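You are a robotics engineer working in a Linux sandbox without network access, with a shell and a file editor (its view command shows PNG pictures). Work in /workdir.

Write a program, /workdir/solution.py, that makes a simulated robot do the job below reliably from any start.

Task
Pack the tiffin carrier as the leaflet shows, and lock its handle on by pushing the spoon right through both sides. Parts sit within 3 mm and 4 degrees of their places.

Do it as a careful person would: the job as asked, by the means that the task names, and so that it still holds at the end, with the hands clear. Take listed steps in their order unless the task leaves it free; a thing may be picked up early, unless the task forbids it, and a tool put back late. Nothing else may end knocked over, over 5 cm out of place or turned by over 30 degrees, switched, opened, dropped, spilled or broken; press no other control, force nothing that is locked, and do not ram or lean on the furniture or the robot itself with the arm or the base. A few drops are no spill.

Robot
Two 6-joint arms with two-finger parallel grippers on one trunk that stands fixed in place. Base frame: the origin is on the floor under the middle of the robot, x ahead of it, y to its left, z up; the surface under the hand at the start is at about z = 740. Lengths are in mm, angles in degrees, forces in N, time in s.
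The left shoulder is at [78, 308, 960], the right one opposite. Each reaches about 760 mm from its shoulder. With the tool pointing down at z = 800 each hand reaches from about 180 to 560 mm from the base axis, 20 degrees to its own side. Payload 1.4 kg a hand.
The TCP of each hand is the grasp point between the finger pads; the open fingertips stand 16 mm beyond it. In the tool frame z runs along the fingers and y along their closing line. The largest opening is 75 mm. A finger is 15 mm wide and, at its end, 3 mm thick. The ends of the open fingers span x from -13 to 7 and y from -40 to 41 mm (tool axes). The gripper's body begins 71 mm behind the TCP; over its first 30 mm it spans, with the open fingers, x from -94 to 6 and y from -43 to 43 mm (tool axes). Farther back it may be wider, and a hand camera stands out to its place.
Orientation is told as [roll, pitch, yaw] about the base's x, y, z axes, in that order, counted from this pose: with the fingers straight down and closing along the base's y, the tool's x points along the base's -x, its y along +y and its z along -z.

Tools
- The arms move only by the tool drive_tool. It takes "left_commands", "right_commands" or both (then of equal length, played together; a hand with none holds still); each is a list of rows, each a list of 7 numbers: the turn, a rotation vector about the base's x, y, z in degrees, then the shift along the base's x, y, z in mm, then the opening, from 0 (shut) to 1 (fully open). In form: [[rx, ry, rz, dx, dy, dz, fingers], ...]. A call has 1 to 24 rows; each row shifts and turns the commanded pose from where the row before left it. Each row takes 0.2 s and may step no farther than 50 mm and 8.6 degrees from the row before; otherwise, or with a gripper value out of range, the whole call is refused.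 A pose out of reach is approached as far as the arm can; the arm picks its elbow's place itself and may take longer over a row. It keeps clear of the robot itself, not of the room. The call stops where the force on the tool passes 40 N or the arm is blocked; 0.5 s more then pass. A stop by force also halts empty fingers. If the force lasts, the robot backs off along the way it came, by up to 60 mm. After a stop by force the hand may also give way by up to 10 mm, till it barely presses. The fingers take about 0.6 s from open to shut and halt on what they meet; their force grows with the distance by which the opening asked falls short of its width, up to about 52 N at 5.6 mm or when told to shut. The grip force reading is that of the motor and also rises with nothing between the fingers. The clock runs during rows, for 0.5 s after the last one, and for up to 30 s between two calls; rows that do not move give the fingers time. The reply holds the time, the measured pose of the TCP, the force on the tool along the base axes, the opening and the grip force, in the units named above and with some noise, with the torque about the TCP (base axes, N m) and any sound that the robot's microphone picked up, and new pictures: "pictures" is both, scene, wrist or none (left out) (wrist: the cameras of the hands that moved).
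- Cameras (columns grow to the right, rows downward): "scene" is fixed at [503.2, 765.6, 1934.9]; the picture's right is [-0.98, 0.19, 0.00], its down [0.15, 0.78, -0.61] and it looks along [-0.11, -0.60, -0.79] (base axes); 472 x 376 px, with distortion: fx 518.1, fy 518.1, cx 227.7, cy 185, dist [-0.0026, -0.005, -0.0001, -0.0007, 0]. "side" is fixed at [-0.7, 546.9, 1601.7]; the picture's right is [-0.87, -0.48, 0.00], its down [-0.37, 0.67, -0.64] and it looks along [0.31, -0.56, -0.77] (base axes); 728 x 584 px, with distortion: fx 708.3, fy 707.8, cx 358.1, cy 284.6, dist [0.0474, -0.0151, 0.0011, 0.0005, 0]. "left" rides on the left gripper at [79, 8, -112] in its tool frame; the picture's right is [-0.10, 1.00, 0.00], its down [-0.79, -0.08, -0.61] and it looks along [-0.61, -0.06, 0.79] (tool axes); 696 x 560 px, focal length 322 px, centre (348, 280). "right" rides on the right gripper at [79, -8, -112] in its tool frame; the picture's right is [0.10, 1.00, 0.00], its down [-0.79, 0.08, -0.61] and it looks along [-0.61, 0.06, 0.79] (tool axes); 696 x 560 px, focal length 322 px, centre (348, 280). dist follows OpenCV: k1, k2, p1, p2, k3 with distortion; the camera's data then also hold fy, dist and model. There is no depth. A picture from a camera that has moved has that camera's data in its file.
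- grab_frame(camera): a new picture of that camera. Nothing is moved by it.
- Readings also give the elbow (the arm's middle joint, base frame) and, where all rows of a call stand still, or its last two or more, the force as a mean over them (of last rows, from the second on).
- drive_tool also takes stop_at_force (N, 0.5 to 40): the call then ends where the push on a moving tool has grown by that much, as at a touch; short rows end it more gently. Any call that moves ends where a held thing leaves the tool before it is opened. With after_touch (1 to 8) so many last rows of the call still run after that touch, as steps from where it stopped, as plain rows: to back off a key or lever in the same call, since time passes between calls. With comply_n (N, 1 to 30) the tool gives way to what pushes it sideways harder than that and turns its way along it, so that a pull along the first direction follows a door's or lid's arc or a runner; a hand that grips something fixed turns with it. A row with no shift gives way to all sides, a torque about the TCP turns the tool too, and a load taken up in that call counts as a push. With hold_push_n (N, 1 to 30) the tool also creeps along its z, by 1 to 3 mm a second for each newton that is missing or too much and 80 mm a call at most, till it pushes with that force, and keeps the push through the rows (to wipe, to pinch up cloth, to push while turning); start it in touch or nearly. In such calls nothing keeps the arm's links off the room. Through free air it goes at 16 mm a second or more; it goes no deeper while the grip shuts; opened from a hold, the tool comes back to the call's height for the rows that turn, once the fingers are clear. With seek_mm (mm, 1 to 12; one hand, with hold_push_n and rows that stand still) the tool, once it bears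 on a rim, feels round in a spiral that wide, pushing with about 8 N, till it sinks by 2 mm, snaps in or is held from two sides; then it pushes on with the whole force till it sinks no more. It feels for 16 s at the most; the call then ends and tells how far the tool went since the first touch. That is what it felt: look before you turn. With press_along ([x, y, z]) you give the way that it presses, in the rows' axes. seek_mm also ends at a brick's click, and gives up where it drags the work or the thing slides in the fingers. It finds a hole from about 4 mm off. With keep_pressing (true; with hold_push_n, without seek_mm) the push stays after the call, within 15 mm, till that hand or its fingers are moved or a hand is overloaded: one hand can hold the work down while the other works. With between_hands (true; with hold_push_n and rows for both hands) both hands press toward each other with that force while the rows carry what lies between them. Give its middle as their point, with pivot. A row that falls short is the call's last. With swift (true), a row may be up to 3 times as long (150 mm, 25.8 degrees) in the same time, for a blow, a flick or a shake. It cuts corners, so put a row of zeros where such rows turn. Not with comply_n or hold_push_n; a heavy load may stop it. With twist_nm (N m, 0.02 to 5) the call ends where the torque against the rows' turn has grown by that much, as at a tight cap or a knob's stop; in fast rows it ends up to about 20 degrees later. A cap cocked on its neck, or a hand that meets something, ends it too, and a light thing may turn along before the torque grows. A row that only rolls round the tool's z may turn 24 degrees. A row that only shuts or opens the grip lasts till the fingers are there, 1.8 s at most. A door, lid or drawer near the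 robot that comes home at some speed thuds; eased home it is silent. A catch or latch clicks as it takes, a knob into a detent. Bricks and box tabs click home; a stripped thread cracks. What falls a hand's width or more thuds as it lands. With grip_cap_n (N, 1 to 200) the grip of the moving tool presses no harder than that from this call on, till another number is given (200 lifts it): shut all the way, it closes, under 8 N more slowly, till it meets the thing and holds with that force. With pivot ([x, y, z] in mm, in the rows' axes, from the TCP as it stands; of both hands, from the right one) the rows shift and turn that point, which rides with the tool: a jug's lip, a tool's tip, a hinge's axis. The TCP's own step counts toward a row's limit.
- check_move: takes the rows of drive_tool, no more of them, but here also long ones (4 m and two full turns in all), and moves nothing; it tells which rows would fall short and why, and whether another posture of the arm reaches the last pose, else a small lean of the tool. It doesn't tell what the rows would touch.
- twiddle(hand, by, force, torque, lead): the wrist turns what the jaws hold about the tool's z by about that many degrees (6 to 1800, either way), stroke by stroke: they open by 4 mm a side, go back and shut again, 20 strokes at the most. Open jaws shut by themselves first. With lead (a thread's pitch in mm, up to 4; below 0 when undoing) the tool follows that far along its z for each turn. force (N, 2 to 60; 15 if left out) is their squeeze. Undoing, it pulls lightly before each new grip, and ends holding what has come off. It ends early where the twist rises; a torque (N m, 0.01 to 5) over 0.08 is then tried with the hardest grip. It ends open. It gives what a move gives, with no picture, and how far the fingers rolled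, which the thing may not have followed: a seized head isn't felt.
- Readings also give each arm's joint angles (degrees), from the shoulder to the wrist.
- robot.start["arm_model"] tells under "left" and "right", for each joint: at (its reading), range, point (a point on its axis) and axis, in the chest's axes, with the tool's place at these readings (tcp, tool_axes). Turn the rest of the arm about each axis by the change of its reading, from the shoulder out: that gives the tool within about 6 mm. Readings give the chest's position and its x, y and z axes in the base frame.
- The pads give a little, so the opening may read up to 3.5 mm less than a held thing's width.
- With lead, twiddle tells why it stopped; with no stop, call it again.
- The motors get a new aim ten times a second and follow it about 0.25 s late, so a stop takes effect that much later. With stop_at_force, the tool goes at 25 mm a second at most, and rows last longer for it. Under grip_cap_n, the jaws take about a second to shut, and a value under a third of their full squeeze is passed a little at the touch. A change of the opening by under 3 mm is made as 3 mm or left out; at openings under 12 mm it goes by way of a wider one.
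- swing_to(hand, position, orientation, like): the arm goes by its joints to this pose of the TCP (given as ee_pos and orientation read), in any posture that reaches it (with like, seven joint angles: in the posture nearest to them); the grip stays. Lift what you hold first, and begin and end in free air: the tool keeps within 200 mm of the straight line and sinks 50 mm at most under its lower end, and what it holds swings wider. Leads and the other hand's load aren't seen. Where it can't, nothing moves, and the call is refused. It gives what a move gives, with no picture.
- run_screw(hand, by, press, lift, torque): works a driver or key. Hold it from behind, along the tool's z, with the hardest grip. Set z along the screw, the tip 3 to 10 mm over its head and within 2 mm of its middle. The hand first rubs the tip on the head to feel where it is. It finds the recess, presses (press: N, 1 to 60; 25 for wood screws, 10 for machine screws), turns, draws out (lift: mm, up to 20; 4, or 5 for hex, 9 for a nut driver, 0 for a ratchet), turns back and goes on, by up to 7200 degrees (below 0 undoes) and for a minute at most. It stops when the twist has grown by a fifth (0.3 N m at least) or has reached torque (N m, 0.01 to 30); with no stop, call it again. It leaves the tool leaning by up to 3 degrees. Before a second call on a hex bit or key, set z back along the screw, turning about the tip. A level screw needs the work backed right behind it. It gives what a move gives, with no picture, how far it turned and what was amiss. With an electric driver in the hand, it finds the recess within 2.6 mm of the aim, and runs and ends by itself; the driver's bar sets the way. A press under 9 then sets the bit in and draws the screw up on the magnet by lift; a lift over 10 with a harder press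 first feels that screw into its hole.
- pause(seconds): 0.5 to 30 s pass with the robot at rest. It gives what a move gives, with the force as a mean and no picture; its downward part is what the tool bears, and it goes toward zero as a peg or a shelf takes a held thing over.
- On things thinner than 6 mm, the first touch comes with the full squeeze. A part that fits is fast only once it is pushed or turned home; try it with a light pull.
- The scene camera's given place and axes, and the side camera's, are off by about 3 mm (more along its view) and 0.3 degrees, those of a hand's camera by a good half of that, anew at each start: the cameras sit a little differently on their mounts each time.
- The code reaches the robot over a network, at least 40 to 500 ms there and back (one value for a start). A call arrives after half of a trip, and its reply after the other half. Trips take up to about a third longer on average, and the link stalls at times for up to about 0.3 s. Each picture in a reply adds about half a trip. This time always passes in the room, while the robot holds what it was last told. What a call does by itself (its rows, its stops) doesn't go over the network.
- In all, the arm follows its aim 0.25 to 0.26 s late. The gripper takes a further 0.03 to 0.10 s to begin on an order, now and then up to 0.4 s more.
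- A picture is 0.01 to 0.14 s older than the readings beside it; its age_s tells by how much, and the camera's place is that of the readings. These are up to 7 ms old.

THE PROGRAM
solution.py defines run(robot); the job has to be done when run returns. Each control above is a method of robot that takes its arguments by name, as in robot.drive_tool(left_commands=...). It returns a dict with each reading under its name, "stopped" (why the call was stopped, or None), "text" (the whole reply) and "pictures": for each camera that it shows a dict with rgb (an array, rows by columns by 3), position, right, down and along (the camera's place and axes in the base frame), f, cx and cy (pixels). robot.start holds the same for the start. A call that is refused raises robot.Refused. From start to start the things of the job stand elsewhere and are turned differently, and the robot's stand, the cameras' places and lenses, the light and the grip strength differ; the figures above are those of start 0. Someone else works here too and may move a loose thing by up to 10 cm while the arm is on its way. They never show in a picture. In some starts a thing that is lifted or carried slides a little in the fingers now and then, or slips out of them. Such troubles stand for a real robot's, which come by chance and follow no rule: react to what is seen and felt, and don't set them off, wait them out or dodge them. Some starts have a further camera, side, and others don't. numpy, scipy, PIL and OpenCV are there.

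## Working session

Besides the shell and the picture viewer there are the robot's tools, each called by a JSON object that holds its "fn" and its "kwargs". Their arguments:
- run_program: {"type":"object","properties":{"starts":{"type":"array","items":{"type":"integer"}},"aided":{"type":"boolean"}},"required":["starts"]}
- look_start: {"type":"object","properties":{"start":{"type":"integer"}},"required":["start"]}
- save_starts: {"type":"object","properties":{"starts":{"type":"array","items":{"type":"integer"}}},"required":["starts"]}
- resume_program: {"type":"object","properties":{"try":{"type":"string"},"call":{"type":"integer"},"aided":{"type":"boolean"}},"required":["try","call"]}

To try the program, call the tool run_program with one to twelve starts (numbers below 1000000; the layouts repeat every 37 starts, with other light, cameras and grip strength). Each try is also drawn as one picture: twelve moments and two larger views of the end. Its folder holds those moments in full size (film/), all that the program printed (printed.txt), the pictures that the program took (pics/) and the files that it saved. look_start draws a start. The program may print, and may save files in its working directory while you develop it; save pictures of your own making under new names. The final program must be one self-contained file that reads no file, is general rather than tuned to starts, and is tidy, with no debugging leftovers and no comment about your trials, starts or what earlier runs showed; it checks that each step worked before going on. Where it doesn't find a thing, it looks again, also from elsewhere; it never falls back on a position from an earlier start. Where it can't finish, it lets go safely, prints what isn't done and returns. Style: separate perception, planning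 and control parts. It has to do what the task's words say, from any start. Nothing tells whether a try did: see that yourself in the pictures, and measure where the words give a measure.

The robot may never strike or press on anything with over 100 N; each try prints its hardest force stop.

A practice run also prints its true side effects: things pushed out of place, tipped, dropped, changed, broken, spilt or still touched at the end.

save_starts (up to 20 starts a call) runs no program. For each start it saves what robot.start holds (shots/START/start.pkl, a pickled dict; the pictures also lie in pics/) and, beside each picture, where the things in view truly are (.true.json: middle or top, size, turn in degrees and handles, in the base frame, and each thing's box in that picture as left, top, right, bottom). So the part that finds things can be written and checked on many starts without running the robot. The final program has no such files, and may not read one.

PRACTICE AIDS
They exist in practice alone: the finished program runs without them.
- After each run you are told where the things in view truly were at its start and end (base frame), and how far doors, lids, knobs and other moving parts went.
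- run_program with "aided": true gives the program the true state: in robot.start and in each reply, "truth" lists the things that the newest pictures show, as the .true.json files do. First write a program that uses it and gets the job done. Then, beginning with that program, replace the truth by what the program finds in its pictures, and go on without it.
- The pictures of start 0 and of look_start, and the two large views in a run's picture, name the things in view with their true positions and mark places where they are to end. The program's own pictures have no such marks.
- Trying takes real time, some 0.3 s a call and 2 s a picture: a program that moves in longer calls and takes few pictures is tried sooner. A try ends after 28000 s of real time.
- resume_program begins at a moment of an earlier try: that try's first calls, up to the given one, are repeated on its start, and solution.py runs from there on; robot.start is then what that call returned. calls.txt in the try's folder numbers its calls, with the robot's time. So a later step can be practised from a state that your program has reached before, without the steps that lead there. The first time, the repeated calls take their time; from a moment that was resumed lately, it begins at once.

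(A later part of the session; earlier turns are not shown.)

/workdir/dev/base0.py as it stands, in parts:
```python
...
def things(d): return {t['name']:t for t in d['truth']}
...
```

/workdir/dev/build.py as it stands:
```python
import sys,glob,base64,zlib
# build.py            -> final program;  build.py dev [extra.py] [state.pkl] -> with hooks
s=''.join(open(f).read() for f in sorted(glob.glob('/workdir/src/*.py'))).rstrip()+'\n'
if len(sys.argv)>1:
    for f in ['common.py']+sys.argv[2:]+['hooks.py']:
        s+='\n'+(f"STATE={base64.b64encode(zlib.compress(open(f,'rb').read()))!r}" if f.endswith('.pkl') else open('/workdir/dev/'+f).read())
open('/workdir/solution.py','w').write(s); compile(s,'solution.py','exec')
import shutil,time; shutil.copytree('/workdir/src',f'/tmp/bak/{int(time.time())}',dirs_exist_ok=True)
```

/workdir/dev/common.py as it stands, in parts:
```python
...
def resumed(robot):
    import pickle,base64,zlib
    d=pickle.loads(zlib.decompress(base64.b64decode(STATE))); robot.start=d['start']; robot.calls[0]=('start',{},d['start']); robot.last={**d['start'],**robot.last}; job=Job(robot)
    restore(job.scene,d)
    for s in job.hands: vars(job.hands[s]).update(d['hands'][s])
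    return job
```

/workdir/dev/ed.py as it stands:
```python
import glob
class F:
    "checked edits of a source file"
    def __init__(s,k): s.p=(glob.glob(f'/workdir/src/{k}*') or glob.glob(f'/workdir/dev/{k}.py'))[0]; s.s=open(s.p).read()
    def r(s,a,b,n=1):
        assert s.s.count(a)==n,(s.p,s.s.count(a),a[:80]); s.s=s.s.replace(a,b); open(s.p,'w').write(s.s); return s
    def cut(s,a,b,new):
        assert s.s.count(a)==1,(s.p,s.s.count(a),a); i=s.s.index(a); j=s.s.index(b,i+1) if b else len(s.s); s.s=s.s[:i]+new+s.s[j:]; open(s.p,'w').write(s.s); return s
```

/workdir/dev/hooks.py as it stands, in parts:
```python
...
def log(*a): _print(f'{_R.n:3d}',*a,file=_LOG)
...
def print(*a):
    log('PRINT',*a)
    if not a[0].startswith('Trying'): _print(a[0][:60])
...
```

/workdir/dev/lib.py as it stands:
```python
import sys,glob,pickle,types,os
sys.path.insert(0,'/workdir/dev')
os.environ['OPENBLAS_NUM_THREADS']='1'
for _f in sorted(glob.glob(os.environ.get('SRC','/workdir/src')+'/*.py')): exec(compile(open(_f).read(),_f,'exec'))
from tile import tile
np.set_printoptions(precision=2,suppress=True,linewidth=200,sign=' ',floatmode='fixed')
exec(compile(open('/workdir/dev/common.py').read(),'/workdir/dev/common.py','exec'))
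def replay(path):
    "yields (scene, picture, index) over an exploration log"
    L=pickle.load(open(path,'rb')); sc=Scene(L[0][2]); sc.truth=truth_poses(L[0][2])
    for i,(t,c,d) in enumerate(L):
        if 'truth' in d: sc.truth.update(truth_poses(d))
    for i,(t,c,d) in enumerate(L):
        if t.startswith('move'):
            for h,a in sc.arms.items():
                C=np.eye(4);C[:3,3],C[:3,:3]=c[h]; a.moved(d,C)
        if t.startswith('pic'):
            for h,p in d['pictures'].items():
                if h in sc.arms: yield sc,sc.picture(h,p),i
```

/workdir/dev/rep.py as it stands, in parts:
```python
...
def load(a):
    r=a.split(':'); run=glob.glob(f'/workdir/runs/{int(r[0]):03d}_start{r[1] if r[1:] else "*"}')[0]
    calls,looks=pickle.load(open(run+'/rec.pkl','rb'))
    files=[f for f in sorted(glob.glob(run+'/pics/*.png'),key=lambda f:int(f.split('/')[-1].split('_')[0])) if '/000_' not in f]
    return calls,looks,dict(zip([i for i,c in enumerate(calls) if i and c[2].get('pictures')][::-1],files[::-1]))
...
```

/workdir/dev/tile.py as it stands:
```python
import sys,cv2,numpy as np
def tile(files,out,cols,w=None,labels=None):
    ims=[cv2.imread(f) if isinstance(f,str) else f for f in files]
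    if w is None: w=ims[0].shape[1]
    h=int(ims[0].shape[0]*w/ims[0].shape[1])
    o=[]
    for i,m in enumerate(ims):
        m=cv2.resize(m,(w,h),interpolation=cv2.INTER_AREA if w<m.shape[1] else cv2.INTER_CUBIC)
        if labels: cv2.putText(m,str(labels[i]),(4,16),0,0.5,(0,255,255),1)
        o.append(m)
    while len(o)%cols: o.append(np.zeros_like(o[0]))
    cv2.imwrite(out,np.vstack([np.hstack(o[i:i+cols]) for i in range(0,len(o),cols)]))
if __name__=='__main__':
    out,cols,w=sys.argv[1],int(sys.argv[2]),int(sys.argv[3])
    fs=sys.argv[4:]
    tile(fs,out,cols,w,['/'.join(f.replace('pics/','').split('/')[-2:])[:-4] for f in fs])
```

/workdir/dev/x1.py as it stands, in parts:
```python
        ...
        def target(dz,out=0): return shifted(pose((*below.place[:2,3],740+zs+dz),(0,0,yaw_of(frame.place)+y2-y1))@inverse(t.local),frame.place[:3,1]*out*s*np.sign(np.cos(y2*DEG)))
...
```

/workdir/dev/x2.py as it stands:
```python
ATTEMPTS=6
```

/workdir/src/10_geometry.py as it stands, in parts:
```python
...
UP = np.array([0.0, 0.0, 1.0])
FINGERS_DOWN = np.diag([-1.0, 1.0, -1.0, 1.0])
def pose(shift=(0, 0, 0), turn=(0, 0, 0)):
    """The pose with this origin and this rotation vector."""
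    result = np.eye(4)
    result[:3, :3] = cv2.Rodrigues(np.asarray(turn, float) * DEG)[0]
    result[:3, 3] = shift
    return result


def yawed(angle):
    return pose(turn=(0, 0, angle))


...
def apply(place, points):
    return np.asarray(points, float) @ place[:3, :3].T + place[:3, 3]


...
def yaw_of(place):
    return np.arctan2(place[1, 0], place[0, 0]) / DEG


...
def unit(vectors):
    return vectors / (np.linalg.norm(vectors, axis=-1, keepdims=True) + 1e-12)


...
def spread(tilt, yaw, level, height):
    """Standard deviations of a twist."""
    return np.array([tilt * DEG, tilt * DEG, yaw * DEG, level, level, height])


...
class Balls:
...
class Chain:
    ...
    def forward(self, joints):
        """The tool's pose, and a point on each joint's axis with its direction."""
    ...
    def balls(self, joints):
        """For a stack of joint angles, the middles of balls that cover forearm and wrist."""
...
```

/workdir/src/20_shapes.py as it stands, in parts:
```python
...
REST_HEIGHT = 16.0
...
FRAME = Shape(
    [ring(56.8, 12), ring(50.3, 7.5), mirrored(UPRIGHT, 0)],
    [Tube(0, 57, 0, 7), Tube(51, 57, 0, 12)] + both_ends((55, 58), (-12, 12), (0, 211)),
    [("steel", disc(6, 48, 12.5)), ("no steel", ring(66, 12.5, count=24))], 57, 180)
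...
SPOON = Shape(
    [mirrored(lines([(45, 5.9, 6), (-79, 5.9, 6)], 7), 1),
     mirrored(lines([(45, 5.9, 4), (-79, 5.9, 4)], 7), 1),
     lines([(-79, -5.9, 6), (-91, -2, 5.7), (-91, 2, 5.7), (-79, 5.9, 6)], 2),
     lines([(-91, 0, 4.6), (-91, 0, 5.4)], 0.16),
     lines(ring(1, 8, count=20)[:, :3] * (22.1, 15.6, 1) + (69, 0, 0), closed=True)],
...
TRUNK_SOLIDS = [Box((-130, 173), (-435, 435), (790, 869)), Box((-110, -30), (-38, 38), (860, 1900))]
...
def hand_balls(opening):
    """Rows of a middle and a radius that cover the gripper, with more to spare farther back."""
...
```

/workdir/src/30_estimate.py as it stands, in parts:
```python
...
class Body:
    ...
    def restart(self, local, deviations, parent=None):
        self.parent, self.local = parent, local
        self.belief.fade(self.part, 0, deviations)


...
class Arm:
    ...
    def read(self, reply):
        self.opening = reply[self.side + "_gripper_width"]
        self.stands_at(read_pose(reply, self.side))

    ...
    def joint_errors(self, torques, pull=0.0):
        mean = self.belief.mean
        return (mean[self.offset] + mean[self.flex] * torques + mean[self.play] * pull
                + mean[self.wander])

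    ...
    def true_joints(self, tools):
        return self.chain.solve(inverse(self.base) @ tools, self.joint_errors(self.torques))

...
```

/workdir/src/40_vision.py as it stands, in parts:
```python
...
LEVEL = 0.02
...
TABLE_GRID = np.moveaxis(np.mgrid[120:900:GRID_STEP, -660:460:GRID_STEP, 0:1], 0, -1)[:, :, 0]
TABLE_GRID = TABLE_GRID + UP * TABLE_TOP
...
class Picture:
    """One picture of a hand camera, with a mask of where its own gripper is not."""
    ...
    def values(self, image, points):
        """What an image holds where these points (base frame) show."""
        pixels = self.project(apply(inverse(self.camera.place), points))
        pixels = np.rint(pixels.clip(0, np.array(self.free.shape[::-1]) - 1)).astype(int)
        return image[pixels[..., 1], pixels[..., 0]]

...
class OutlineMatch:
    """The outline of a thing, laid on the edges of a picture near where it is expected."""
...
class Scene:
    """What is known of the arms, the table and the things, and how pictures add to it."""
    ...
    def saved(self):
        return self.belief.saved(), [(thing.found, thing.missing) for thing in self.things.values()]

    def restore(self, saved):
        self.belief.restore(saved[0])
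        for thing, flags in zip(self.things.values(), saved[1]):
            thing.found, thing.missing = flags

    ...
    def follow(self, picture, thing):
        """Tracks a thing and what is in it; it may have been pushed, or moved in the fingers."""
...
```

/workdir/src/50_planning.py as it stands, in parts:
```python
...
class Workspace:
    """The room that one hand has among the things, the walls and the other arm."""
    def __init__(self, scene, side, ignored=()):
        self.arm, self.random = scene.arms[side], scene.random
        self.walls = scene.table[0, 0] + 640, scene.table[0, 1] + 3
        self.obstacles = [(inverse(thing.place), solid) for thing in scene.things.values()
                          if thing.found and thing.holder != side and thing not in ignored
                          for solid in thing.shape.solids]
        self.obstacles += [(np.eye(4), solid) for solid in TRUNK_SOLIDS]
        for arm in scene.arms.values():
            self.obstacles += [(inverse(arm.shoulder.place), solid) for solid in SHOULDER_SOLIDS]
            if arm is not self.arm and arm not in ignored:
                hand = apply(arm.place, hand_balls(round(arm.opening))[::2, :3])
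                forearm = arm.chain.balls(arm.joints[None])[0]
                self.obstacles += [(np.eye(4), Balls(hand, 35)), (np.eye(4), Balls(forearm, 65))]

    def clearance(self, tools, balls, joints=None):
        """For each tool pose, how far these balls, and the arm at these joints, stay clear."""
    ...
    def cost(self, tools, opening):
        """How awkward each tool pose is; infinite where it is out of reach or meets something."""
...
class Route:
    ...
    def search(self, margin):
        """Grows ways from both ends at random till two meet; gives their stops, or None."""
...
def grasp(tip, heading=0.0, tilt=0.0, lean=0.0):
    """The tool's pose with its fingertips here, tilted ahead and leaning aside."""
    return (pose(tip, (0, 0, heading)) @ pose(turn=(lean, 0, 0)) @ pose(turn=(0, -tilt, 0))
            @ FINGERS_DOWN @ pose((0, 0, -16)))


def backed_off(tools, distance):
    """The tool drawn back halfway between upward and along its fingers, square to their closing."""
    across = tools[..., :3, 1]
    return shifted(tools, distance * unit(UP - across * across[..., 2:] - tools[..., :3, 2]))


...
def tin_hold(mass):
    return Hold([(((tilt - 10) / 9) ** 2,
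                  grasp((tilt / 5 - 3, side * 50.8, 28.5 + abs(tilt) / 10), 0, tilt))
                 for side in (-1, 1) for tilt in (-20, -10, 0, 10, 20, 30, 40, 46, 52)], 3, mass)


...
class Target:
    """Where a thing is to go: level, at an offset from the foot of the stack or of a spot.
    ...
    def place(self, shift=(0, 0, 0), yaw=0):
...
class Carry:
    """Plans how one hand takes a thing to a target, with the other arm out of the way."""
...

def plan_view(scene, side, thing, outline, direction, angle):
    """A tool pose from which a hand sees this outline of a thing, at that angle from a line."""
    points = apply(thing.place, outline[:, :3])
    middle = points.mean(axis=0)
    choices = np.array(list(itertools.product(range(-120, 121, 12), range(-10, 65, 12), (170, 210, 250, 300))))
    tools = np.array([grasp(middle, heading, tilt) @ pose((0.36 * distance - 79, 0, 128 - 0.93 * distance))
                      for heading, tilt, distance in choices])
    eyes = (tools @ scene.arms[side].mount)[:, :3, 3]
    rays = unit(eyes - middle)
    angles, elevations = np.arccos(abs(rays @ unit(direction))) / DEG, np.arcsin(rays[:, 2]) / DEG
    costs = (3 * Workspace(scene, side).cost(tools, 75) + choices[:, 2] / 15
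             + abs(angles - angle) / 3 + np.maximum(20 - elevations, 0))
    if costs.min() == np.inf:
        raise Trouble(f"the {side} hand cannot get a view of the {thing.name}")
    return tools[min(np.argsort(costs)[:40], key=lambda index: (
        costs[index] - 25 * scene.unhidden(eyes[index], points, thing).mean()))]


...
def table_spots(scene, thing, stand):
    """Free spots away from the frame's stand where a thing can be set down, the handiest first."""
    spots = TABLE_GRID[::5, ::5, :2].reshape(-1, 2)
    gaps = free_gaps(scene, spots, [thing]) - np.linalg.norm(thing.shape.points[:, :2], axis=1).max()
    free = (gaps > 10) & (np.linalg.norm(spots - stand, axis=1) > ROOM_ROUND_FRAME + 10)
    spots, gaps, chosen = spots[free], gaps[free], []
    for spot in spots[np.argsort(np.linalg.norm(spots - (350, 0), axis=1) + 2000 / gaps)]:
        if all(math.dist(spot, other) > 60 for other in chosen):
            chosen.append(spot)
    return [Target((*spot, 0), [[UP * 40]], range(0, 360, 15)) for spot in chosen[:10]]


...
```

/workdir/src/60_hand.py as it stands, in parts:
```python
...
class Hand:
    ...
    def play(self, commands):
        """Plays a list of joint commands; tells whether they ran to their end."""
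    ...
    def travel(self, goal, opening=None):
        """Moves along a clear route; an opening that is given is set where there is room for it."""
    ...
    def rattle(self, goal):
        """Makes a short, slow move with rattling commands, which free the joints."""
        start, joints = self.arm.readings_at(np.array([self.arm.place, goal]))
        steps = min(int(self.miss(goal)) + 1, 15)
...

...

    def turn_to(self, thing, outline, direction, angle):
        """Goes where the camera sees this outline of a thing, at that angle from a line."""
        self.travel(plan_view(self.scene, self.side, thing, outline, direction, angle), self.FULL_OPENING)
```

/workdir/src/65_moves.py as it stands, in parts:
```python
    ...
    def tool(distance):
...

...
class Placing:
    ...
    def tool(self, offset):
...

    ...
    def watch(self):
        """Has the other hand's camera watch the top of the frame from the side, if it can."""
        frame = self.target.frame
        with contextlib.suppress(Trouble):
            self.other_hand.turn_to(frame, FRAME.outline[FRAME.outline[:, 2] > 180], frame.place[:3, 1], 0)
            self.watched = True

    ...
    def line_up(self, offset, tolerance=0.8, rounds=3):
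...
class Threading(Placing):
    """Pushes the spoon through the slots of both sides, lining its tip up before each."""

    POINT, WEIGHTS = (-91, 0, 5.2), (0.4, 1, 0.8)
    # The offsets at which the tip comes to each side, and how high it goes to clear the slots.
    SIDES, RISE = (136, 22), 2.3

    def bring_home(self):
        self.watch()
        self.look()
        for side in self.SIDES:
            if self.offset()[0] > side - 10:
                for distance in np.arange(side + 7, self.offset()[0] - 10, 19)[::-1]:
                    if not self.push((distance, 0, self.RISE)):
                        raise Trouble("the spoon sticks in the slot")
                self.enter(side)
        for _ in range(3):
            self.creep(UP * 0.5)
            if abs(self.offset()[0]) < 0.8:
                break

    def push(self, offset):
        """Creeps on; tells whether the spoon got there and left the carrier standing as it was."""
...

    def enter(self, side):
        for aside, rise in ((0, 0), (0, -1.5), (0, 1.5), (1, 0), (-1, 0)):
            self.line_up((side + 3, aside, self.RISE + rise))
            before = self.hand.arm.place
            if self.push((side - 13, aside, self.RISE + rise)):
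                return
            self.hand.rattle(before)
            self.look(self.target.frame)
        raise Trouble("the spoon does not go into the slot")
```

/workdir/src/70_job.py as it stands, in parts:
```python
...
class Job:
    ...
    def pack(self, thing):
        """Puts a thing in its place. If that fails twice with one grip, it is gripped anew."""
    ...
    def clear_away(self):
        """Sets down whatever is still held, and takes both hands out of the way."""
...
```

```bash
cd /workdir && python3 - <<'E'
import pickle,numpy as np,glob
np.set_printoptions(linewidth=200)
for run in sorted(glob.glob('runs/022_start*')):
    fs=sorted(glob.glob(run+'/state*.pkl'),key=lambda f:int(f.split('state')[1][:-4])); D=[pickle.load(open(f,'rb'))['hands'] for f in fs]
    st=[l.split()[0]+l.split('(')[1][0] for l in open(run+'/log.txt') if ' TEXT ' in l and '(' in l]
    print(run[14:],st,*[s[0]+str((np.median([d[s]['bias'] for d in D],axis=0)*10).round().astype(int))+str((np.abs([d[s]['bias'] for d in D]).max(axis=0)*10).round().astype(int)) for s in ('left','right')])
    if run.endswith('92'):
        for f,d in zip(fs,D): print('   ',f.split('state')[1],d['left']['bias'].round(1),d['right']['bias'].round(1))
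E
dev/lg 22:92 0 135 'rattle|PLAN' | cut -c1-60 | sed 's/rattle//' | tr '\n' ';'
```

```text
101 [] l[ 0  1  2 -1  0  0][0 1 3 3 0 1] r[ 1  0  0  0 -1  0][3 3 2 3 3 2]
102 [] l[ 0  1  2 -1  0  0][0 1 3 2 0 0] r[ 0  0  2  0 -1  1][2 3 7 5 2 2]
104 ['65r'] l[ 0  1  2 -1  0  0][0 8 8 2 4 2] r[-1  2 -2  3  0 -1][3 3 5 5 2 2]
105 [] l[ 0  1  2 -1  0  0][1 1 3 3 1 1] r[ 0  2 -1  0 -2 -1][5 4 2 4 4 2]
106 ['543r'] l[ 0  1  2 -1  0  0][0 1 2 1 0 0] r[ 0  3 -2  0 -1  0][2 5 4 2 3 3]
107 [] l[ 0  1  2 -1  0  0][0 1 2 1 0 0] r[0 3 0 0 0 1][0 3 0 0 0 2]
108 [] l[ 0  0  3 -2 -1  0][1 1 4 2 1 0] r[2 1 2 0 0 1][3 1 2 1 1 2]
109 ['88r'] l[ 2  5 -3  1 -2  3][3 6 6 6 2 4] r[-1 -3  9 -5  0  0][ 2  4 11  7  2  1]
91 ['51r'] l[ 0  1  2 -1  0  0][0 1 2 1 0 0] r[1 0 3 0 2 1][3 1 6 2 2 3]
92 ['221r', '236r', '628l'] l[-1  1  2 -2  0 -1][1 2 2 3 1 1] r[ 0  3  0  0 -1  0][2 4 4 3 1 3]
    61.pkl [ 0.   0.1  0.2 -0.1  0.   0. ] [ 0.   0.1  0.2 -0.2 -0.1 -0. ]
    102.pkl [ 0.   0.1  0.2 -0.1  0.   0. ] [-0.   0.3 -0.1  0.1 -0.1  0. ]
    132.pkl [-0.1  0.1  0.2 -0.3 -0.1 -0.1] [-0.   0.2 -0.   0.  -0.1  0. ]
    169.pkl [-0.1  0.1  0.2 -0.2 -0.  -0.1] [ 0.2  0.3 -0.  -0.1  0.1  0.1]
    209.pkl [-0.1  0.1  0.2 -0.2 -0.  -0.1] [ 0.1  0.3 -0.4 -0.  -0.1 -0. ]
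    339.pkl [-0.1  0.1  0.2 -0.2 -0.  -0.1] [-0.1  0.2 -0.2  0.1  0.  -0.1]
    386.pkl [-0.1  0.1  0.2 -0.2 -0.  -0.1] [-0.2  0.4 -0.4  0.3 -0.1 -0.3]
    680.pkl [-0.1  0.2 -0.1  0.1 -0.1 -0. ] [-0.   0.1  0.1 -0.1 -0.  -0. ]
98 [] l[ 0  1  2 -1  0  0][0 1 2 1 0 0] r[ 2 -1  3 -3  0  1][3 3 5 6 2 2]
99 [] l[ 0  1  2 -1  0  0][0 1 2 1 0 0] r[-2 -2  3 -1 -1 -2][3 4 5 4 3 3]
 22 PLAN rice tin right 48 direct yaw 160 tilt 40 way [0 -70; 30  [-24 -17 44 4 9 4] [1.3 -2.5 -0.6]; 31  [0 22 -76 37 -25 -17] [0.2 2.2 1.8]; 32  [-1 33 23 -43 -20 -12] [-0.6 -0.2 -3.4]; 33  [32 44 -117 78 5 -27] [-1.7 2.8 1.1]; 34  [3 33 -30 -34 -17 -14] [0.2 2.1 -1]; 37 PLAN rice tin right 25 direct yaw 160 tilt 40 way [0 -70; 40  [38 -17 26 -40 19 16] [-1.7 1.2 0.2]; 47  [-19 -22 35 10 -13 -1] [-0.9 -2.2 -0.4]; 48  [13 3 -44 9 11 18] [1.3 2.2 1.7]; 49  [29 42 -19 5 6 12] [-1.5 1.3 -2.1]; 50  [-12 -13 7 6 -15 -7] [0.1 -0.6 0.5]; 52  [-24 -11 23 -24 -9 -10] [0.9 -1.3 0.2]; 53  [0 2 7 -9 -13 -1] [-0.4 0.1 -0.3]; 61 PLAN spinach tin right 28 direct yaw 200 tilt 0 way [0 -; 69  [-4 5 -9 27 10 -6] [0 -0.8 0.2]; 72 PLAN spinach tin right 19 direct yaw 200 tilt 1 way [0 -; 75  [21 28 -27 0 -37 13] [-1.4 2.2 -0.9]; 76  [30 -7 25 -23 14 29] [-1.6 0.5 -0.6]; 83  [-2 -12 26 -29 -11 3] [-0.3 0.1 -0.3]; 85  [13 22 -42 62 5 3] [-0.9 0.1 0.4]; 86  [-43 15 -20 16 -12 -13] [2 -1.7 -0.2]; 87  [16 10 -30 29 12 6] [-0.4 0.8 0.6]; 89  [2 3 5 2 3 -6] [-0.3 -0.2 -0.3]; 91  [-14 4 -15 10 4 -7] [1 -0.5 0.4]; 92  [-22 -14 -7 -7 -4 4] [1.5 -0.3 1.2]; 93  [-15 -1 18 -9 1 -12] [0.4 -1.3 -0.6]; 94  [11 16 -33 25 2 5] [-0.2 0.9 0.3];102 PLAN bean tin left 22 direct yaw 335 tilt 10 way [0 -70 ;111  [-40 31 -24 2 -27 -9] [1.3 0.9 -0.8];112  [-4 -1 13 -19 9 7] [0.1 0.4 -0.4];115 PLAN bean tin left 18 direct yaw 335 tilt 10 way [0 -70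 ;118  [7 -33 39 -49 6 1] [-0 -0.5 0.4];125  [-6 1 -11 18 -5 -22] [0.2 0.3 0.4];132 PLAN empty tin right 20 direct yaw 180 tilt 20 way [0 -7;
```

```bash
cd /workdir && dev/lq 22:91 236 253 | cut -c1-200; dev/lq 22:108 217 237 | cut -c1-200;  python3 dev/view.py 22:91 3 500 240,curd,35 242,curd,35 252,curd,35 && cp v/a.png v/b.png && python3 dev/view.py 22:108 3 500 221,curd,35 223,curd,35 225,curd,35 && python3 -c "
import cv2,numpy as np
cv2.imwrite('v/a.png',np.vstack([cv2.imread('v/b.png'),cv2.imread('v/a.png')]))"
```

```text
236 look r fram 61 empt 58 pick 77 curd 33 hand 58 spoo 65  e [24.1 0.3 145.4] t0.5 true [23.6 -0.2 145] t0
236 SITS True [0.3 0.5 0.2] pickle est [24 0.5 145.2] t0 true [23.6 -0.2 145] t0
236 DONE pickle cup t 455.2
236 PLAN curd cup right 30 direct yaw 180 t36 way [0 0 50] 237 fingers r 60 -> 59.7 0.2 238 travel r[-3.2 -0.4 -2.6]
239 look r curd 30 spoo 61 e [148.4 272.7 13.5] t0 true [146.4 273.2 13] t0 240 slide r[-2.3 0.4 -2.2]
241 look r curd 30 spoo 85 e [148.4 272.7 13.5] t0 true [146.4 273.2 13] t0 242 slide r[-2.6 -0.1 -2.7]
242 PRINT Trying again: the curd cup is not where it was. 243 fingers r 75 -> 74.7 0.2 244 travel r[-2 0.9 -0.1]
245 look r lid 64 fram 63 empt 84 curd? 33 hand 52 spoo 68  246 travel r[-2.9 0.4 -1.9]
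247 look r fram 64 empt 79 pick 76 curd? 38 spoo 74  248 travel r[-3.5 0.7 -0.8]
249 look r fram 62 empt 59 pick 74 lid 47 hand 61 spoo 74  249 search curd cup 3 0.20 [547 -404 740] 0 ('curd cup' [530 -421 753] 15 0 [740 766])
249 PLAN curd cup right 30 direct yaw 180 t36 way [0 0 50] 250 fingers r 60 -> 59.7 0.1 251 travel r[-2.4 1.5 -1.8]
252 look r curd 28 spoo 68 e [148.5 273.7 13.2] t0 true [146.4 273.2 13] t0
252 PRINT Trying again: the curd cup is not where it was. 253 fingers r 75 -> 74.7 0 
217 look r fram 58 empt 52 pick 75 hand 42 spoo 72  e [24 0 145.6] t0.4 true [24.2 0.2 145] t0
217 SITS True [-0.2 0.8 0] pickle est [23.7 0.6 145] t0 true [24.2 0.2 145] t0
217 DONE pickle cup t 457.4
217 PLAN curd cup right 57 via [285 -165] yaw 330 t12 way [0 0 40] 218 fingers r 60 -> 60.2 0 219 travel r[-3.2 1.1 0.2]
220 look r curd 63 fram 71 spoo 71 e [303.3 -62.7 12.9] t0 true [302.5 -62 13] t0 221 slide r[-1.9 1.3 0.6]
222 look r curd 45 spoo 51 e [303.3 -62.8 12.9] t0 true [302.5 -62 13] t0 223 slide r[-2.5 0.6 0]
224 look r curd 12  e [303.3 -62.8 12.9] t0 true [302.5 -62 13] t0 225 slide r[-0.2 1.4 1]
225 PRINT Trying again: the curd cup is not where it was. 226 fingers r 75 -> 74.9 0 227 travel r[-0.2 1.4 0.7]
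228 look r curd 87 lid 62 fram 62 empt 73 pick 29 hand 47 spoo 72 
228 PLAN curd cup right 57 via [285 -165] yaw 330 t12 way [0 0 40] 229 fingers r 60 -> 60.2 0.1 230 travel r[-3.1 1.5 -0.1]
231 look r curd 62 fram 70 spoo 70 e [303.1 -62.5 12.9] t0 true [302.5 -62 13] t0 232 slide r[-2.7 0.7 0.1]
233 look r curd 35 spoo 52 e [303.2 -62.5 12.9] t0 true [302.5 -62 13] t0 234 slide r[-2.7 0.6 -0]
235 look r curd 12  e [303.2 -62.5 12.9] t0 true [302.5 -62 13] t0 236 slide r[-0.3 0.5 -0.3]
236 PRINT Trying again: the curd cup is not where it was. 237 fingers r 75 -> 74.9 0.1 
```

View /workdir/v/a.png

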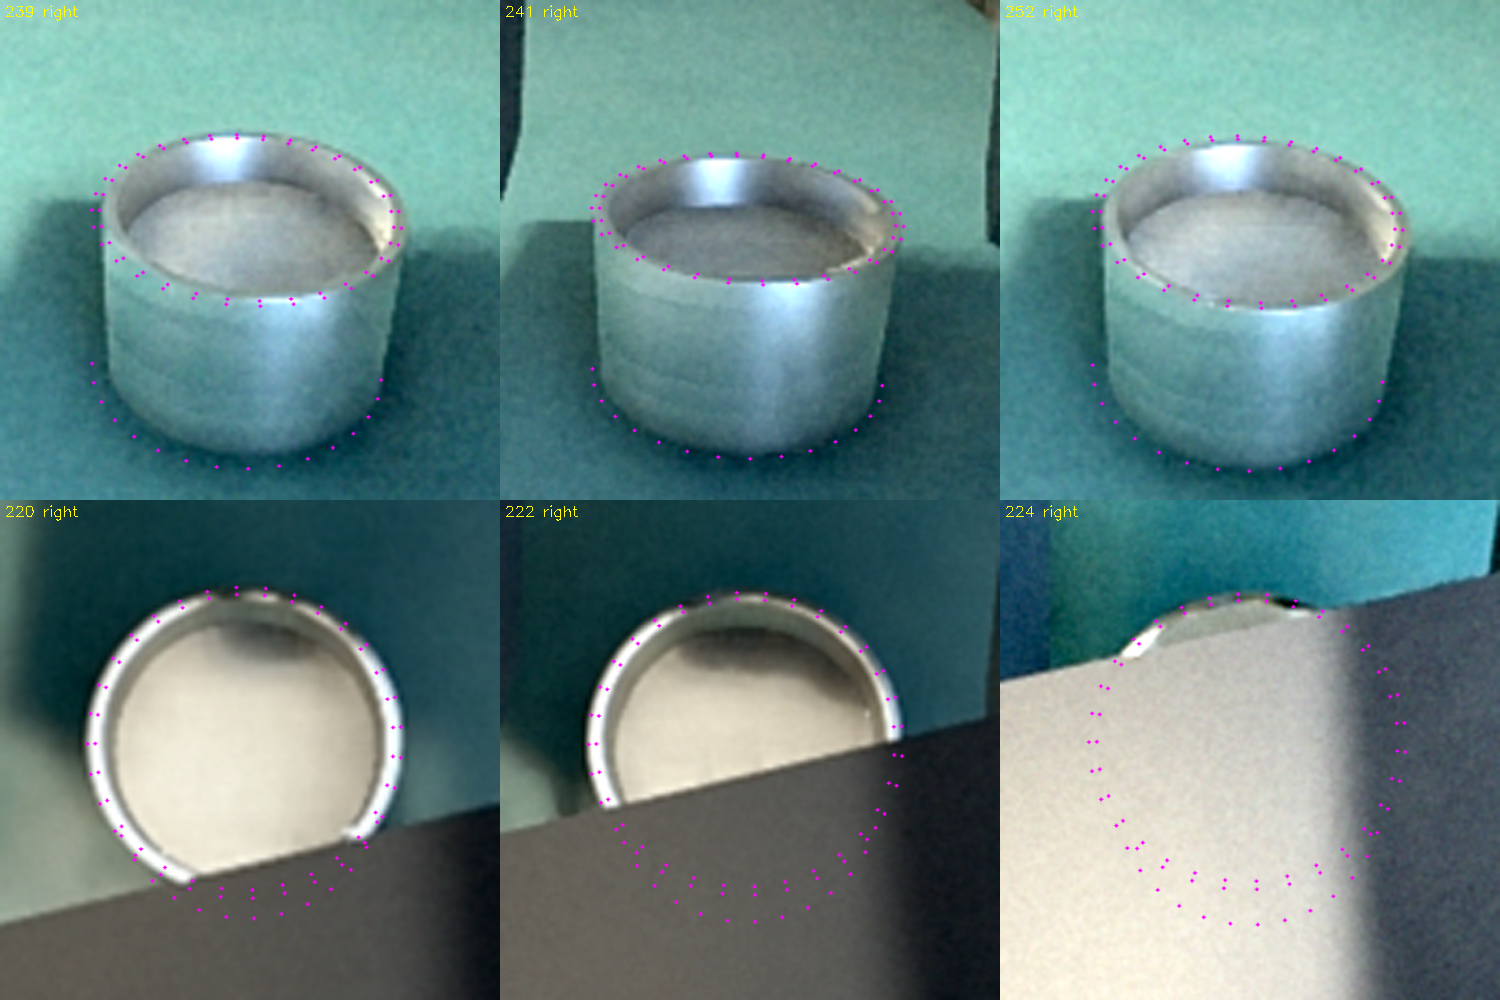

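```bash
cd /workdir/dev && cat rp.py && cat > /tmp/nz.py <<'E'
import sys; sys.path.insert(0,'/workdir/dev')
from lib import *
for run in sorted(glob.glob('/workdir/runs/02[02]_start*')):
    o=[]
    for side in ('left','right'):
        v=[]
        for f in sorted(glob.glob(run+f'/pics/*{side}.png'))[1::9][:6]:
            t=cv2.GaussianBlur(np.sqrt(cv2.imread(f).astype(np.float32)/255),(0,0),0.7)
            g=np.linalg.norm(t[:,2:]-t[:,:-2],axis=-1)*0.8
            v.append(np.percentile(g,[50,99.7]))
        o+=list((np.median(v,axis=0)*1000).round().astype(int))
    print(run.split('start')[1],*o,end=' | ')
E
python3 /tmp/nz.py
```

```text
"rp.py RUN:start...: replays the recorded perception with the present source; prints the errors near the stack"
from lib import *
from multiprocessing import Pool
import base64,zlib
def events(r,stop=9999,begin=0):
    r=r.split(':'); run=f"/workdir/runs/{int(r[0]):03d}_start{r[1]}"
    calls,looks=pickle.load(open(run+'/rec.pkl','rb')); EV,ST=pickle.load(open(run+'/ev.pkl','rb')); sc=Scene(calls[0][2]); pics={}; raw={l['n']:l['raw'] for l in looks}
    if ST: restore(sc,pickle.loads(zlib.decompress(base64.b64decode(ST))))
    if begin: restore(sc,pickle.load(open(run+f'/state{begin}.pkl','rb'))); EV=[e for e in EV if e[0]>begin]
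    files=[f for f in sorted(glob.glob(run+'/pics/*.png'),key=lambda f:int(f.split('/')[-1].split('_')[0])) if '/000_' not in f]
    files=dict(zip([i for i,c in enumerate(calls) if i and c[2].get('pictures')][::-1],files[::-1]))
    def un(a):
        if isinstance(a,list): return [un(x) for x in a]
        if isinstance(a,tuple) and isinstance(a[0],str): return {'@t':sc.things,'@a':sc.arms,'@p':pics}[a[0]][a[1]]
        return a
    for n,o,name,a,k in EV:
        if n>stop: return
        o=un(o) or sc; res=None
        if name=='read': o.command,o.load,o.load_at=a; o.read(calls[n][2])
        elif name=='picture':
            pics[n]=sc.picture(a[0],{**calls[n][2]['pictures'][a[0]],'rgb':cv2.imread(files[n])[...,::-1].copy()}); pics.pop(sorted(pics)[0]) if len(pics)>9 else 0
        else: res=getattr(o,name)(*un(a),**k)
        yield n,name,un(a),res,sc,raw.get(n)
def err(sc,raw,t):
    a,f,fr=raw.get(t.name),raw.get('frame'),sc.things['frame'].place
    y=yaw_of(fr)+(f['yaw']-yaw_of(fr)+90)%180-90; tr=apply(yawed(-y),np.array(a['centre'])-f['centre']+[0,0,106])
    return apply(inverse(fr)@t.place,(0,0,a['size'][2]/2))-tr,tr
def one(r):
    E=collections.defaultdict(list)
    for n,name,a,res,sc,raw in events(r):
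        if name!='observe': continue
        ts=[t for t in sc.things.values() if t.holder] or [sc.things[k] for k in packing_targets(sc.things) if sc.things[k].parent][-1:]
        for t in ts:
            if t.name!='frame' and res[t.name]:
                e,tr=err(sc,raw,t)
                if np.hypot(*tr[:2])<(200 if t.name=='spoon' else 40) and math.dist(a[0].camera.place[:3,3],t.place[:3,3])<260: E[t.name[:4]+('^' if t.holder else '_')].append([*e,res[t.name]])
    A={k:np.mean(v,0) for k,v in E.items()}
    return f"{r} rms {np.sqrt(np.mean([v[:3]**2 for v in A.values()],0))} "+' '.join(f"{k}{v[0]:.1f},{v[1]:.1f},{v[2]:.1f}/{v[3]*100:.0f}" for k,v in A.items() if not os.environ.get('Q'))
if __name__=='__main__':
    for o in Pool(2).imap(one,sys.argv[1:]): print(o,flush=True)
45 4 254 5 430 | 47 6 377 9 280 | 51 6 331 4 255 | 52 6 299 5 359 | 56 9 355 5 359 | 58 9 413 7 337 | 59 4 362 6 370 | 68 4 362 4 374 | 101 5 365 9 396 | 102 3 389 4 410 | 104 4 368 6 339 | 105 5 291 7 352 | 106 5 352 8 376 | 107 5 348 5 467 | 108 9 318 5 342 | 109 4 383 5 479 | 91 10 325 6 367 | 92 4 447 8 327 | 98 5 323 5 348 | 99 7 369 7 322 | 
```

```bash
cd /workdir/dev && cat > /tmp/e.py <<'E'
import sys; sys.path.insert(0,'/workdir/dev')
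from ed import F
F('40').r('''    STEP = 0.25
    EDGE = 0.05
''','''    STEP = 0.25
    # The strength at which an edge is half trusted, from dull to crisp surroundings.
    EDGES = (0.025, 0.05)
''').r('''        shifts = self.search(modes, offsets, strengths, random)
''','''        self.edge = np.clip(0.4 * np.median(strengths.max(axis=1)), *self.EDGES)
        shifts = self.search(modes, offsets, strengths, random)
''').r('self.EDGE ** 2','self.edge ** 2',2).r('''[*things, *screens]:''','''[*things, *screens, (np.eye(4), TRUNK_SOLIDS, 5)]:''')
E
python3 /tmp/e.py && cat > ft.py <<'E'
"ft.py RUN:start...: merits of things at their places and at false places, for variants of the matcher"
from lib import *
from multiprocessing import Pool
V=[(0.05,0.05),(0.025,0.05),(0.018,0.05)]
def one(r):
    r=r.split(":"); run=f"/workdir/runs/{int(r[0]):03d}_start{r[1]}"
    calls,looks=pickle.load(open(run+'/rec.pkl','rb')); sc=Scene(calls[0][2]); out=[]
    files=[f for f in sorted(glob.glob(run+'/pics/*.png'),key=lambda f:int(f.split('/')[-1].split('_')[0])) if '/000_' not in f]
    files=dict(zip([i for i,c in enumerate(calls) if i and c[2].get('pictures')][::-1],files[::-1]))
    for L in [l for l in looks if l['n']<330][6::2]:
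        arm=sc.arms[L['side']]; arm.opening=L['opening']
        pic=Picture(arm,{**calls[L['n']][2]['pictures'][L['side']],'rgb':cv2.imread(files[L['n']])[...,::-1].copy()},[])
        pic.camera=next(sc.viewpoints); pic.camera.restart(L['cam'],np.zeros(6))
        for n,t in sc.things.items():
            t.found=n in L['things']
            if t.found: t.restart(L['things'][n],spread(LEVEL,1,1.5,.2))
        s=sc.belief.saved()
        for n in ('curd cup','pickle cup','lid','handle','spoon','empty tin'):
            t=sc.things[n]
            if t.place[2,3]>760: continue
            for false in (0,1):
                d=pose(unit(np.r_[sc.random.normal(size=2),0])*sc.random.uniform(45,100)*false); m=[]
                for v in V:
                    OutlineMatch.EDGES=v; t.local=d@t.local; m.append(sc.follow(pic,t)[n]); sc.belief.restore(s)
                    if m[0] is None: break
                if None not in m: out.append((n,false,m))
    return out
if __name__=='__main__':
    O=sum(Pool(2).map(one,sys.argv[1:]),[])
    for n in sorted({o[0] for o in O}):
        a,b=[np.array([o[2] for o in O if o[:2]==(n,f)])*100 for f in (0,1)]
        print(n[:6],len(a),'true 3/10/50%',*np.percentile(a,[3,10,50],axis=0).astype(int),'false 50/90/98%',*np.percentile(b,[50,90,98],axis=0).astype(int))
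E
timeout 560 python3 ft.py 22:91 22:108 22:92 22:101 22:105 22:106
```

```text
curd c 70 true 3/10/50% [ 30  40  40] [ 37  42  43] [ 65  65  65] false 50/90/98% [ 1  4  7] [  5   9  11] [ 11  14  16]
empty  57 true 3/10/50% [ 40  44  44] [ 47  49  49] [ 68  68  68] false 50/90/98% [  6  10  13] [ 12  17  19] [ 14  19  22]
handle 138 true 3/10/50% [ 39  41  41] [ 46  47  47] [ 56  56  56] false 50/90/98% [ 11  14  15] [ 20  25  27] [ 43  43  43]
lid 185 true 3/10/50% [ 47  47  47] [ 63  64  64] [ 74  74  74] false 50/90/98% [  4   8  12] [  9  17  21] [ 13  23  29]
pickle 50 true 3/10/50% [ 33  37  37] [ 43  47  47] [ 73  73  73] false 50/90/98% [ 2  6  8] [  7  12  13] [ 11  17  17]
spoon 185 true 3/10/50% [ 59  59  58] [ 65  65  65] [ 74  74  74] false 50/90/98% [ 13  15  18] [ 46  47  47] [ 58  58  58]
```

```bash
cd /workdir/dev && cat > st.py <<'E'
"scene from a state file"
from lib import *
def state(r,n=9999):
    a,b=r.split(':'); run=f'/workdir/runs/{int(a):03d}_start{b}'
    k=max(k for k in (int(f.split('state')[1][:-4]) for f in glob.glob(run+'/state*.pkl')) if k<=n)
    d=pickle.load(open(f'{run}/state{k}.pkl','rb')); sc=Scene(d['start']); restore(sc,d); return sc
E
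cat > /tmp/a.py <<'E'
import sys; sys.path.insert(0,'/workdir/dev')
from st import *
sc=state('22:107'); t=sc.things['bean tin']; print(t.place[:3,3],sc.arms['left'].shoulder.place[:3,3],sc.table,sc.things['leaflet'].place[:3,3],sc.arms['left'].joint_errors(sc.arms['left'].torques))
c=Carry(sc,'left',t); h=c.hold
for tilt in (30,40,46,52,58,64,70):
    g=np.array([grasp((tilt / 5 - 3, side * 50.8, 28.5 + abs(tilt) / 10), 0, tilt) for side in (-1,1)])
    tools=(t.place@h.spins[:,None]@g).reshape(-1,4,4)
    j,room=c.space.arm.true_joints(tools); gap=c.space.clearance(tools,hand_balls(h.wide),j); i=room.argmax()
    co=c.space.cost(tools,h.wide)+c.space.cost(backed_off(tools,55),h.wide)
    print(tilt,room.max().round(),j[i].round(),gap[i].round(),gap[room>3].round(),co.min())
print(c.space.arm.chain.limits.T, abs(c.space.arm.chain.links))
E
python3 /tmp/a.py
```

```text
[ 693.37   84.89  740.44] [  51.90  302.93  920.35] [[ 222.00 -528.00]
 [ 855.00  222.00]] [ 735.50 -220.50  739.74] [-0.02 -0.44 -0.01 -4.29 -0.58  2.70]
30 -15.0 [ 20.00  84.00  14.00  55.00  76.00 -26.00] 11.0 [] inf
40 -3.0 [ 21.00  86.00  14.00  42.00  78.00 -15.00] -9.0 [] inf
46 5.0 [ 20.00  74.00  42.00  20.00  76.00 -14.00] -25.0 [-25.00 -25.00 -25.00 -25.00 -25.00 -25.00] inf
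52 11.0 [ 20.00  69.00  56.00   5.00  74.00 -13.00] -18.0 [-18.00 -18.00 -22.00  -6.00  -7.00 -18.00 -18.00 -18.00 -21.00 -14.00 -10.00 -24.00] inf
58 17.0 [ 18.00  66.00  66.00  -9.00 105.00  10.00] -24.0 [ -2.00 -24.00 -24.00 -24.00 -17.00   5.00 -21.00 -24.00 -24.00 -24.00  -6.00 -24.00 -24.00 -24.00 -24.00] 18.186366553616196
64 22.0 [ 18.00  66.00  73.00 -21.00 106.00   8.00] -9.0 [ -5.00  -9.00  -9.00 -24.00 -18.00  -5.00 -22.00 -21.00  -9.00  -5.00  -9.00  -6.00 -19.00 -25.00 -27.00 -15.00] inf
70 25.0 [ 19.00  66.00  78.00 -33.00 107.00   6.00] -21.0 [-21.00 -21.00 -21.00 -21.00 -22.00 -21.00 -21.00 -21.00 -21.00 -25.00 -21.00 -21.00 -21.00 -21.00 -21.00 -21.00 -25.00 -25.00 -21.00] inf
[[-148.00  -88.00    2.00  -88.00    2.00 -118.00]
 [ 173.00  118.00  175.00   88.00  178.00  118.00]] [  45.55  264.04  252.23   73.97]
```

```bash
cd /workdir && for f in runs/0{19,20,21,22}_start*/log.txt; do awk -v r=$(echo $f | sed -E 's/runs.0([0-9]+)_start([0-9]+).*/\1:\2/') '/ PLAN /{p=$3; n=$1} / fingers . 0 /{g=$1} /left the tool/{print r,p,"+"($1-g),"row",$6} /SOUND|thud/{print r,"snd"}' $f; done | tr '\n' ';'; cat dev/x3.py dev/x4.py
```

```text
19:4 empty +1 row 4;19:4 snd;19:40 empty +25 row 12;19:40 pickle +1 row 4;19:43 spinach +3 row 4;19:43 pickle +1 row 4;19:44 empty +25 row 9;19:44 empty +29 row 5;20:47 empty +3 row 6;20:51 spinach +1 row 4;20:52 pickle +3 row 8;20:52 snd;21:102 handle +3 row 5;21:103 curd +1 row 4;21:104 pickle +1 row 4;21:92 rice +3 row 10;22:104 spinach +3 row 5;22:106 spoon +69 row 4;22:109 spinach +3 row 4;22:91 rice +3 row 4;22:92 curd +1 row 4;22:92 curd +1 row 4;22:92 handle +40 row 21;22:92 snd;def run(robot):
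    job=Job(robot); job.survey(); sc=job.scene; T=job.things; sp=T['spoon']
    hand=job.hand('right')
    # spoon grips
    for skew,tilt,lean in [(0,20,0),(-25,30,0),(-45,35,0),(0,20,25),(0,20,-25),(-25,30,-15),(-25,30,15)]:
        g=grasp((69,0,7),180+skew,tilt,lean)@pose((3,0,8))
        W=Workspace(sc,'right',[sp]); w=55
        c=W.cost(np.array([sp.place@g,backed_off(sp.place@g,55)]),w).sum(); log('GRIP',skew,tilt,lean,c)
        if c>200: continue
        HOLDS['spoon'].width=31+abs(skew)/8; HOLDS['spoon'].wide=w; HOLDS['spoon'].loose=50
        try:
            home=sp.place; job.pick(sp,Plan(0,'right',np.eye(4),g))
            log('INHAND',six(g@sp.local),tr('spoon'),'est',apply(sp.place,(0,0,4)),tilt_of(sp.place))
            hand.slide(shifted(home,UP*60)@inverse(sp.local)); job.look(hand,sp); hand.ease(shifted(home,UP*60)@inverse(sp.local)); job.look(hand,sp)
            log('LEVEL',six(g@sp.local),tr('spoon'),'est',apply(sp.place,(0,0,4)),tilt_of(sp.place))
            hand.slide(shifted(home,UP*10)@inverse(sp.local)); job.look(hand,sp); hand.ease(shifted(home,UP*8)@inverse(sp.local)); hand.rattle(home@inverse(sp.local))
            job.release(hand,sp,None); job.look(hand,sp)
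        except Trouble as e: print(e); break
    # leaflet
    P=T['leaflet'].place
    for u in (-115,75):
        X=apply(P,(u,-96+134*.15,4.5+260*.15)); best=None
        for side in job.hands:
            W=Workspace(sc,side,list(sc.arms.values()))
            for d in (150,180,210,240):
              for az in (-25,0,25):
                for el in (25,35,45):
                  for dh in (-28,28):
                    eye=X+d*np.array([-np.cos(el*DEG)*np.cos(az*DEG),-np.cos(el*DEG)*np.sin(az*DEG),np.sin(el*DEG)])
                    G=grasp((0,0,0),az+dh,90-el-30); G[:3,3]=eye-G[:3,:3]@[79,0,-112]
                    c=W.cost(G[None],0)[0]+d/5+abs(az)/10+el/5
                    if best is None or c<best[0]: best=c,side,G
        log('LEAF',best[0]); h=job.hand(best[1]); h.opening=0; h.travel(best[2]); job.look(h)
    # frame
    fr=job.frame
    for spot in table_spots(sc,fr):
        if math.dist(spot.offset[:2],fr.place[:2,3])<70: continue
        tg=Target(spot.offset,spot.ways,(yaw_of(fr.place)-45,))
        p=cheapest(Carry(sc,s,fr).from_place(fr.place,tg) for s in sc.arms)
        if p.cost<np.inf: break
    log('FRAME',p.cost,p.side,spot.offset); job.pick(fr,p); log(tr('frame')); job.put(fr,p); log(tr('frame'))
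def run(robot):
    job=Job(robot); h=job.hands['right']; a=h.arm; out={}
    h.slide(grasp((400,-150,1000),20,25),30); q=a.joints.copy(); F=h.friction(q); S=np.array([1,1,-1,1,1,1]); rnd=np.random.default_rng(1)
    def go(k,cs): h.drive(list(cs)); out.setdefault(k,[]).append(np.r_[a.command-q,a.joints-q])
    def rat(amp,rep=1): return np.outer(np.r_[np.repeat(amp*np.resize([1,-1],len(amp)),rep),0],S*F)
    for i in range(6): go('same',q+h.RATTLE*F)
    for v in [*np.arange(.15,1.3,.15),*np.arange(.45,-1.3,-.15),*np.arange(-.45,1.0,.15)]: go('stair',[q+v*S])
    for i in range(2): go('creep',[a.command]*20)
    for k,R in dict(std=h.RATTLE*F,long=rat(np.linspace(2.2,.6,20)),slow=rat(np.linspace(1.5,.6,10),2),big=rat(np.linspace(3,1,10))).items():
        for i in range(6): go(k,q+rnd.normal(0,.4,6)+R)
    out['F']=F; pickle.dump(out,open('x4.pkl','wb'))
```

```bash
cd /workdir && cat > /tmp/e.py <<'E'
import sys; sys.path.insert(0,'/workdir/dev')
from ed import F
F('50').r('''                hand = apply(arm.place, hand_balls(round(arm.opening))[::2, :3])
                forearm = arm.chain.balls(arm.joints[None])[0]
                self.obstacles += [(np.eye(4), Balls(hand, 35)), (np.eye(4), Balls(forearm, 65))]
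''','''                self.keep_off(arm, arm.place)

    def keep_off(self, arm, tool):
        """Leaves room for the other arm with its tool at this pose."""
        hand = apply(tool, hand_balls(round(arm.opening))[:, :3])
        forearm = apply(arm.base, arm.chain.balls(arm.true_joints(tool[None])[0])[0])
        self.obstacles += [(np.eye(4), Balls(hand, 35)), (np.eye(4), Balls(forearm, 65))]
''').r('''def plan_view(scene, side, thing, outline, direction, angle):
    """A tool pose from which a hand sees this outline of a thing, at that angle from a line."""''','''def plan_view(scene, space, thing, outline, direction, angle):
    """A tool pose from which a hand sees this outline of a thing, at that angle from a line."""''').r('scene.arms[side].mount)[:, :3, 3]','space.arm.mount)[:, :3, 3]').r('3 * Workspace(scene, side).cost(tools, 75)','3 * space.cost(tools, 75)').r('f"the {side} hand cannot get a view','f"the {space.arm.side} hand cannot get a view').r('40, 46, 52)]','40, 46, 52, 58)]').r('''    spots = TABLE_GRID[::5, ::5, :2].reshape(-1, 2)
''','''    if thing.shape is SPOON and scene.things["rest"].found:
        places = [scene.things["rest"].place @ yawed(end) @ pose((12, 0, 0)) for end in (0, 180)]
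        return [Target((*place[:2, 3], REST_HEIGHT), [[UP * 40]], [yaw_of(place)]) for place in places]
    spots = TABLE_GRID[::5, ::5, :2].reshape(-1, 2)
''')
F('60').cut('''    def turn_to(self''',None,'''    def turn_to(self, thing, outline, direction, angle, space=None):
        """Goes where the camera sees this outline of a thing, at that angle from a line."""
        space = space or Workspace(self.scene, self.side)
        self.travel(plan_view(self.scene, space, thing, outline, direction, angle), self.FULL_OPENING)
''')
F('65').r('''        frame = self.target.frame
        with contextlib.suppress(Trouble):
            self.other_hand.turn_to(frame, FRAME.outline[FRAME.outline[:, 2] > 180], frame.place[:3, 1], 0)
''','''        frame, space = self.target.frame, Workspace(self.hand.scene, self.other_hand.side)
        space.keep_off(self.hand.arm, self.tool(UP * 0))
        with contextlib.suppress(Trouble):
            top = FRAME.outline[FRAME.outline[:, 2] > 180]
            self.other_hand.turn_to(frame, top, frame.place[:3, 1], 0, space)
''').r("SIDES, RISE = (136, 22), 2.3","SIDES, RISE = (136, 19), 2.8").r('''        for aside, rise in ((0, 0), (0, -1.5), (0, 1.5), (1, 0), (-1, 0)):
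            self.line_up((side + 3, aside, self.RISE + rise))
            before = self.hand.arm.place
            if self.push((side - 13, aside, self.RISE + rise)):
''','''        """Goes in by small, rising steps, since a tip that meets the wall dips as the wrist gives."""
        for aside, rise in ((0, 0), (0, 2), (0, -2), (1.5, 1), (-1.5, 1)):
            self.line_up((side + 4, aside, self.RISE + rise))
            before = self.hand.arm.place
            for depth in (0, 2, 4):
                self.hand.rattle(self.tool((side - depth, aside, self.RISE + rise + depth / 2)))
            if self.push((side - 13, aside, self.RISE + 1)):
''').r("np.arange(side + 7,","np.arange(side + 8,")
E
python3 /tmp/e.py && cat > dev/x5.py <<'E'
def run(robot):
    job=resumed(robot)
    if globals().get('SWING'):
      for h in job.hands.values():
        a=h.arm; G=a.place; h.rattle(G); h.rattle(G)
        c=a.command; h.play([c+[1,1,1,1,1,1]]); a.command=c; h.rattle(G)
        T=a.chain.forward(a.joints)[0]; j=a.joints.copy()
        try:
            d=robot.swing_to(hand=h.side,position=T[:3,3].tolist(),orientation=Rotation.from_matrix((T@FINGERS_DOWN)[:3,:3]).as_euler('xyz',degrees=True).tolist(),like=np.insert(j,2,0).tolist())
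            a.command=j; a.read(d); log('SWING',a.joints-j,d['time'],d['text'][:150].replace('\n',' '),a.opening)
        except robot.Refused as e: log('REFUSED',e)
        h.rattle(G); h.rattle(G)
    try:
        for n in job.targets:
            if job.things[n].parent is not job.frame: job.pack(job.things[n])
    except Trouble as e: print(str(e))
    job.clear_away()
E
echo "SWING=1" > dev/x6.py; echo "ATTEMPTS=4" > dev/x2.py; python3 dev/build.py dev && timeout 250 python3 dev/mock.py 21 5 && python3 dev/build.py dev x2.py x5.py x6.py runs/022_start101/state438.pkl
```

```text
21 cpu14 sim498 p145 fr:r20 ri:l35 sp:r27 be:l31 em:r20 pi:r62> pi:r32 cu:r32 li:r19 ha:r39 sp:r27 
5 cpu13 sim520 p145 li:r25 fr:l28 ri:l29 sp:r26 be:l24 em:r21 pi:r36 cu:r43 li:r26 ha:l27 sp:r41 
```

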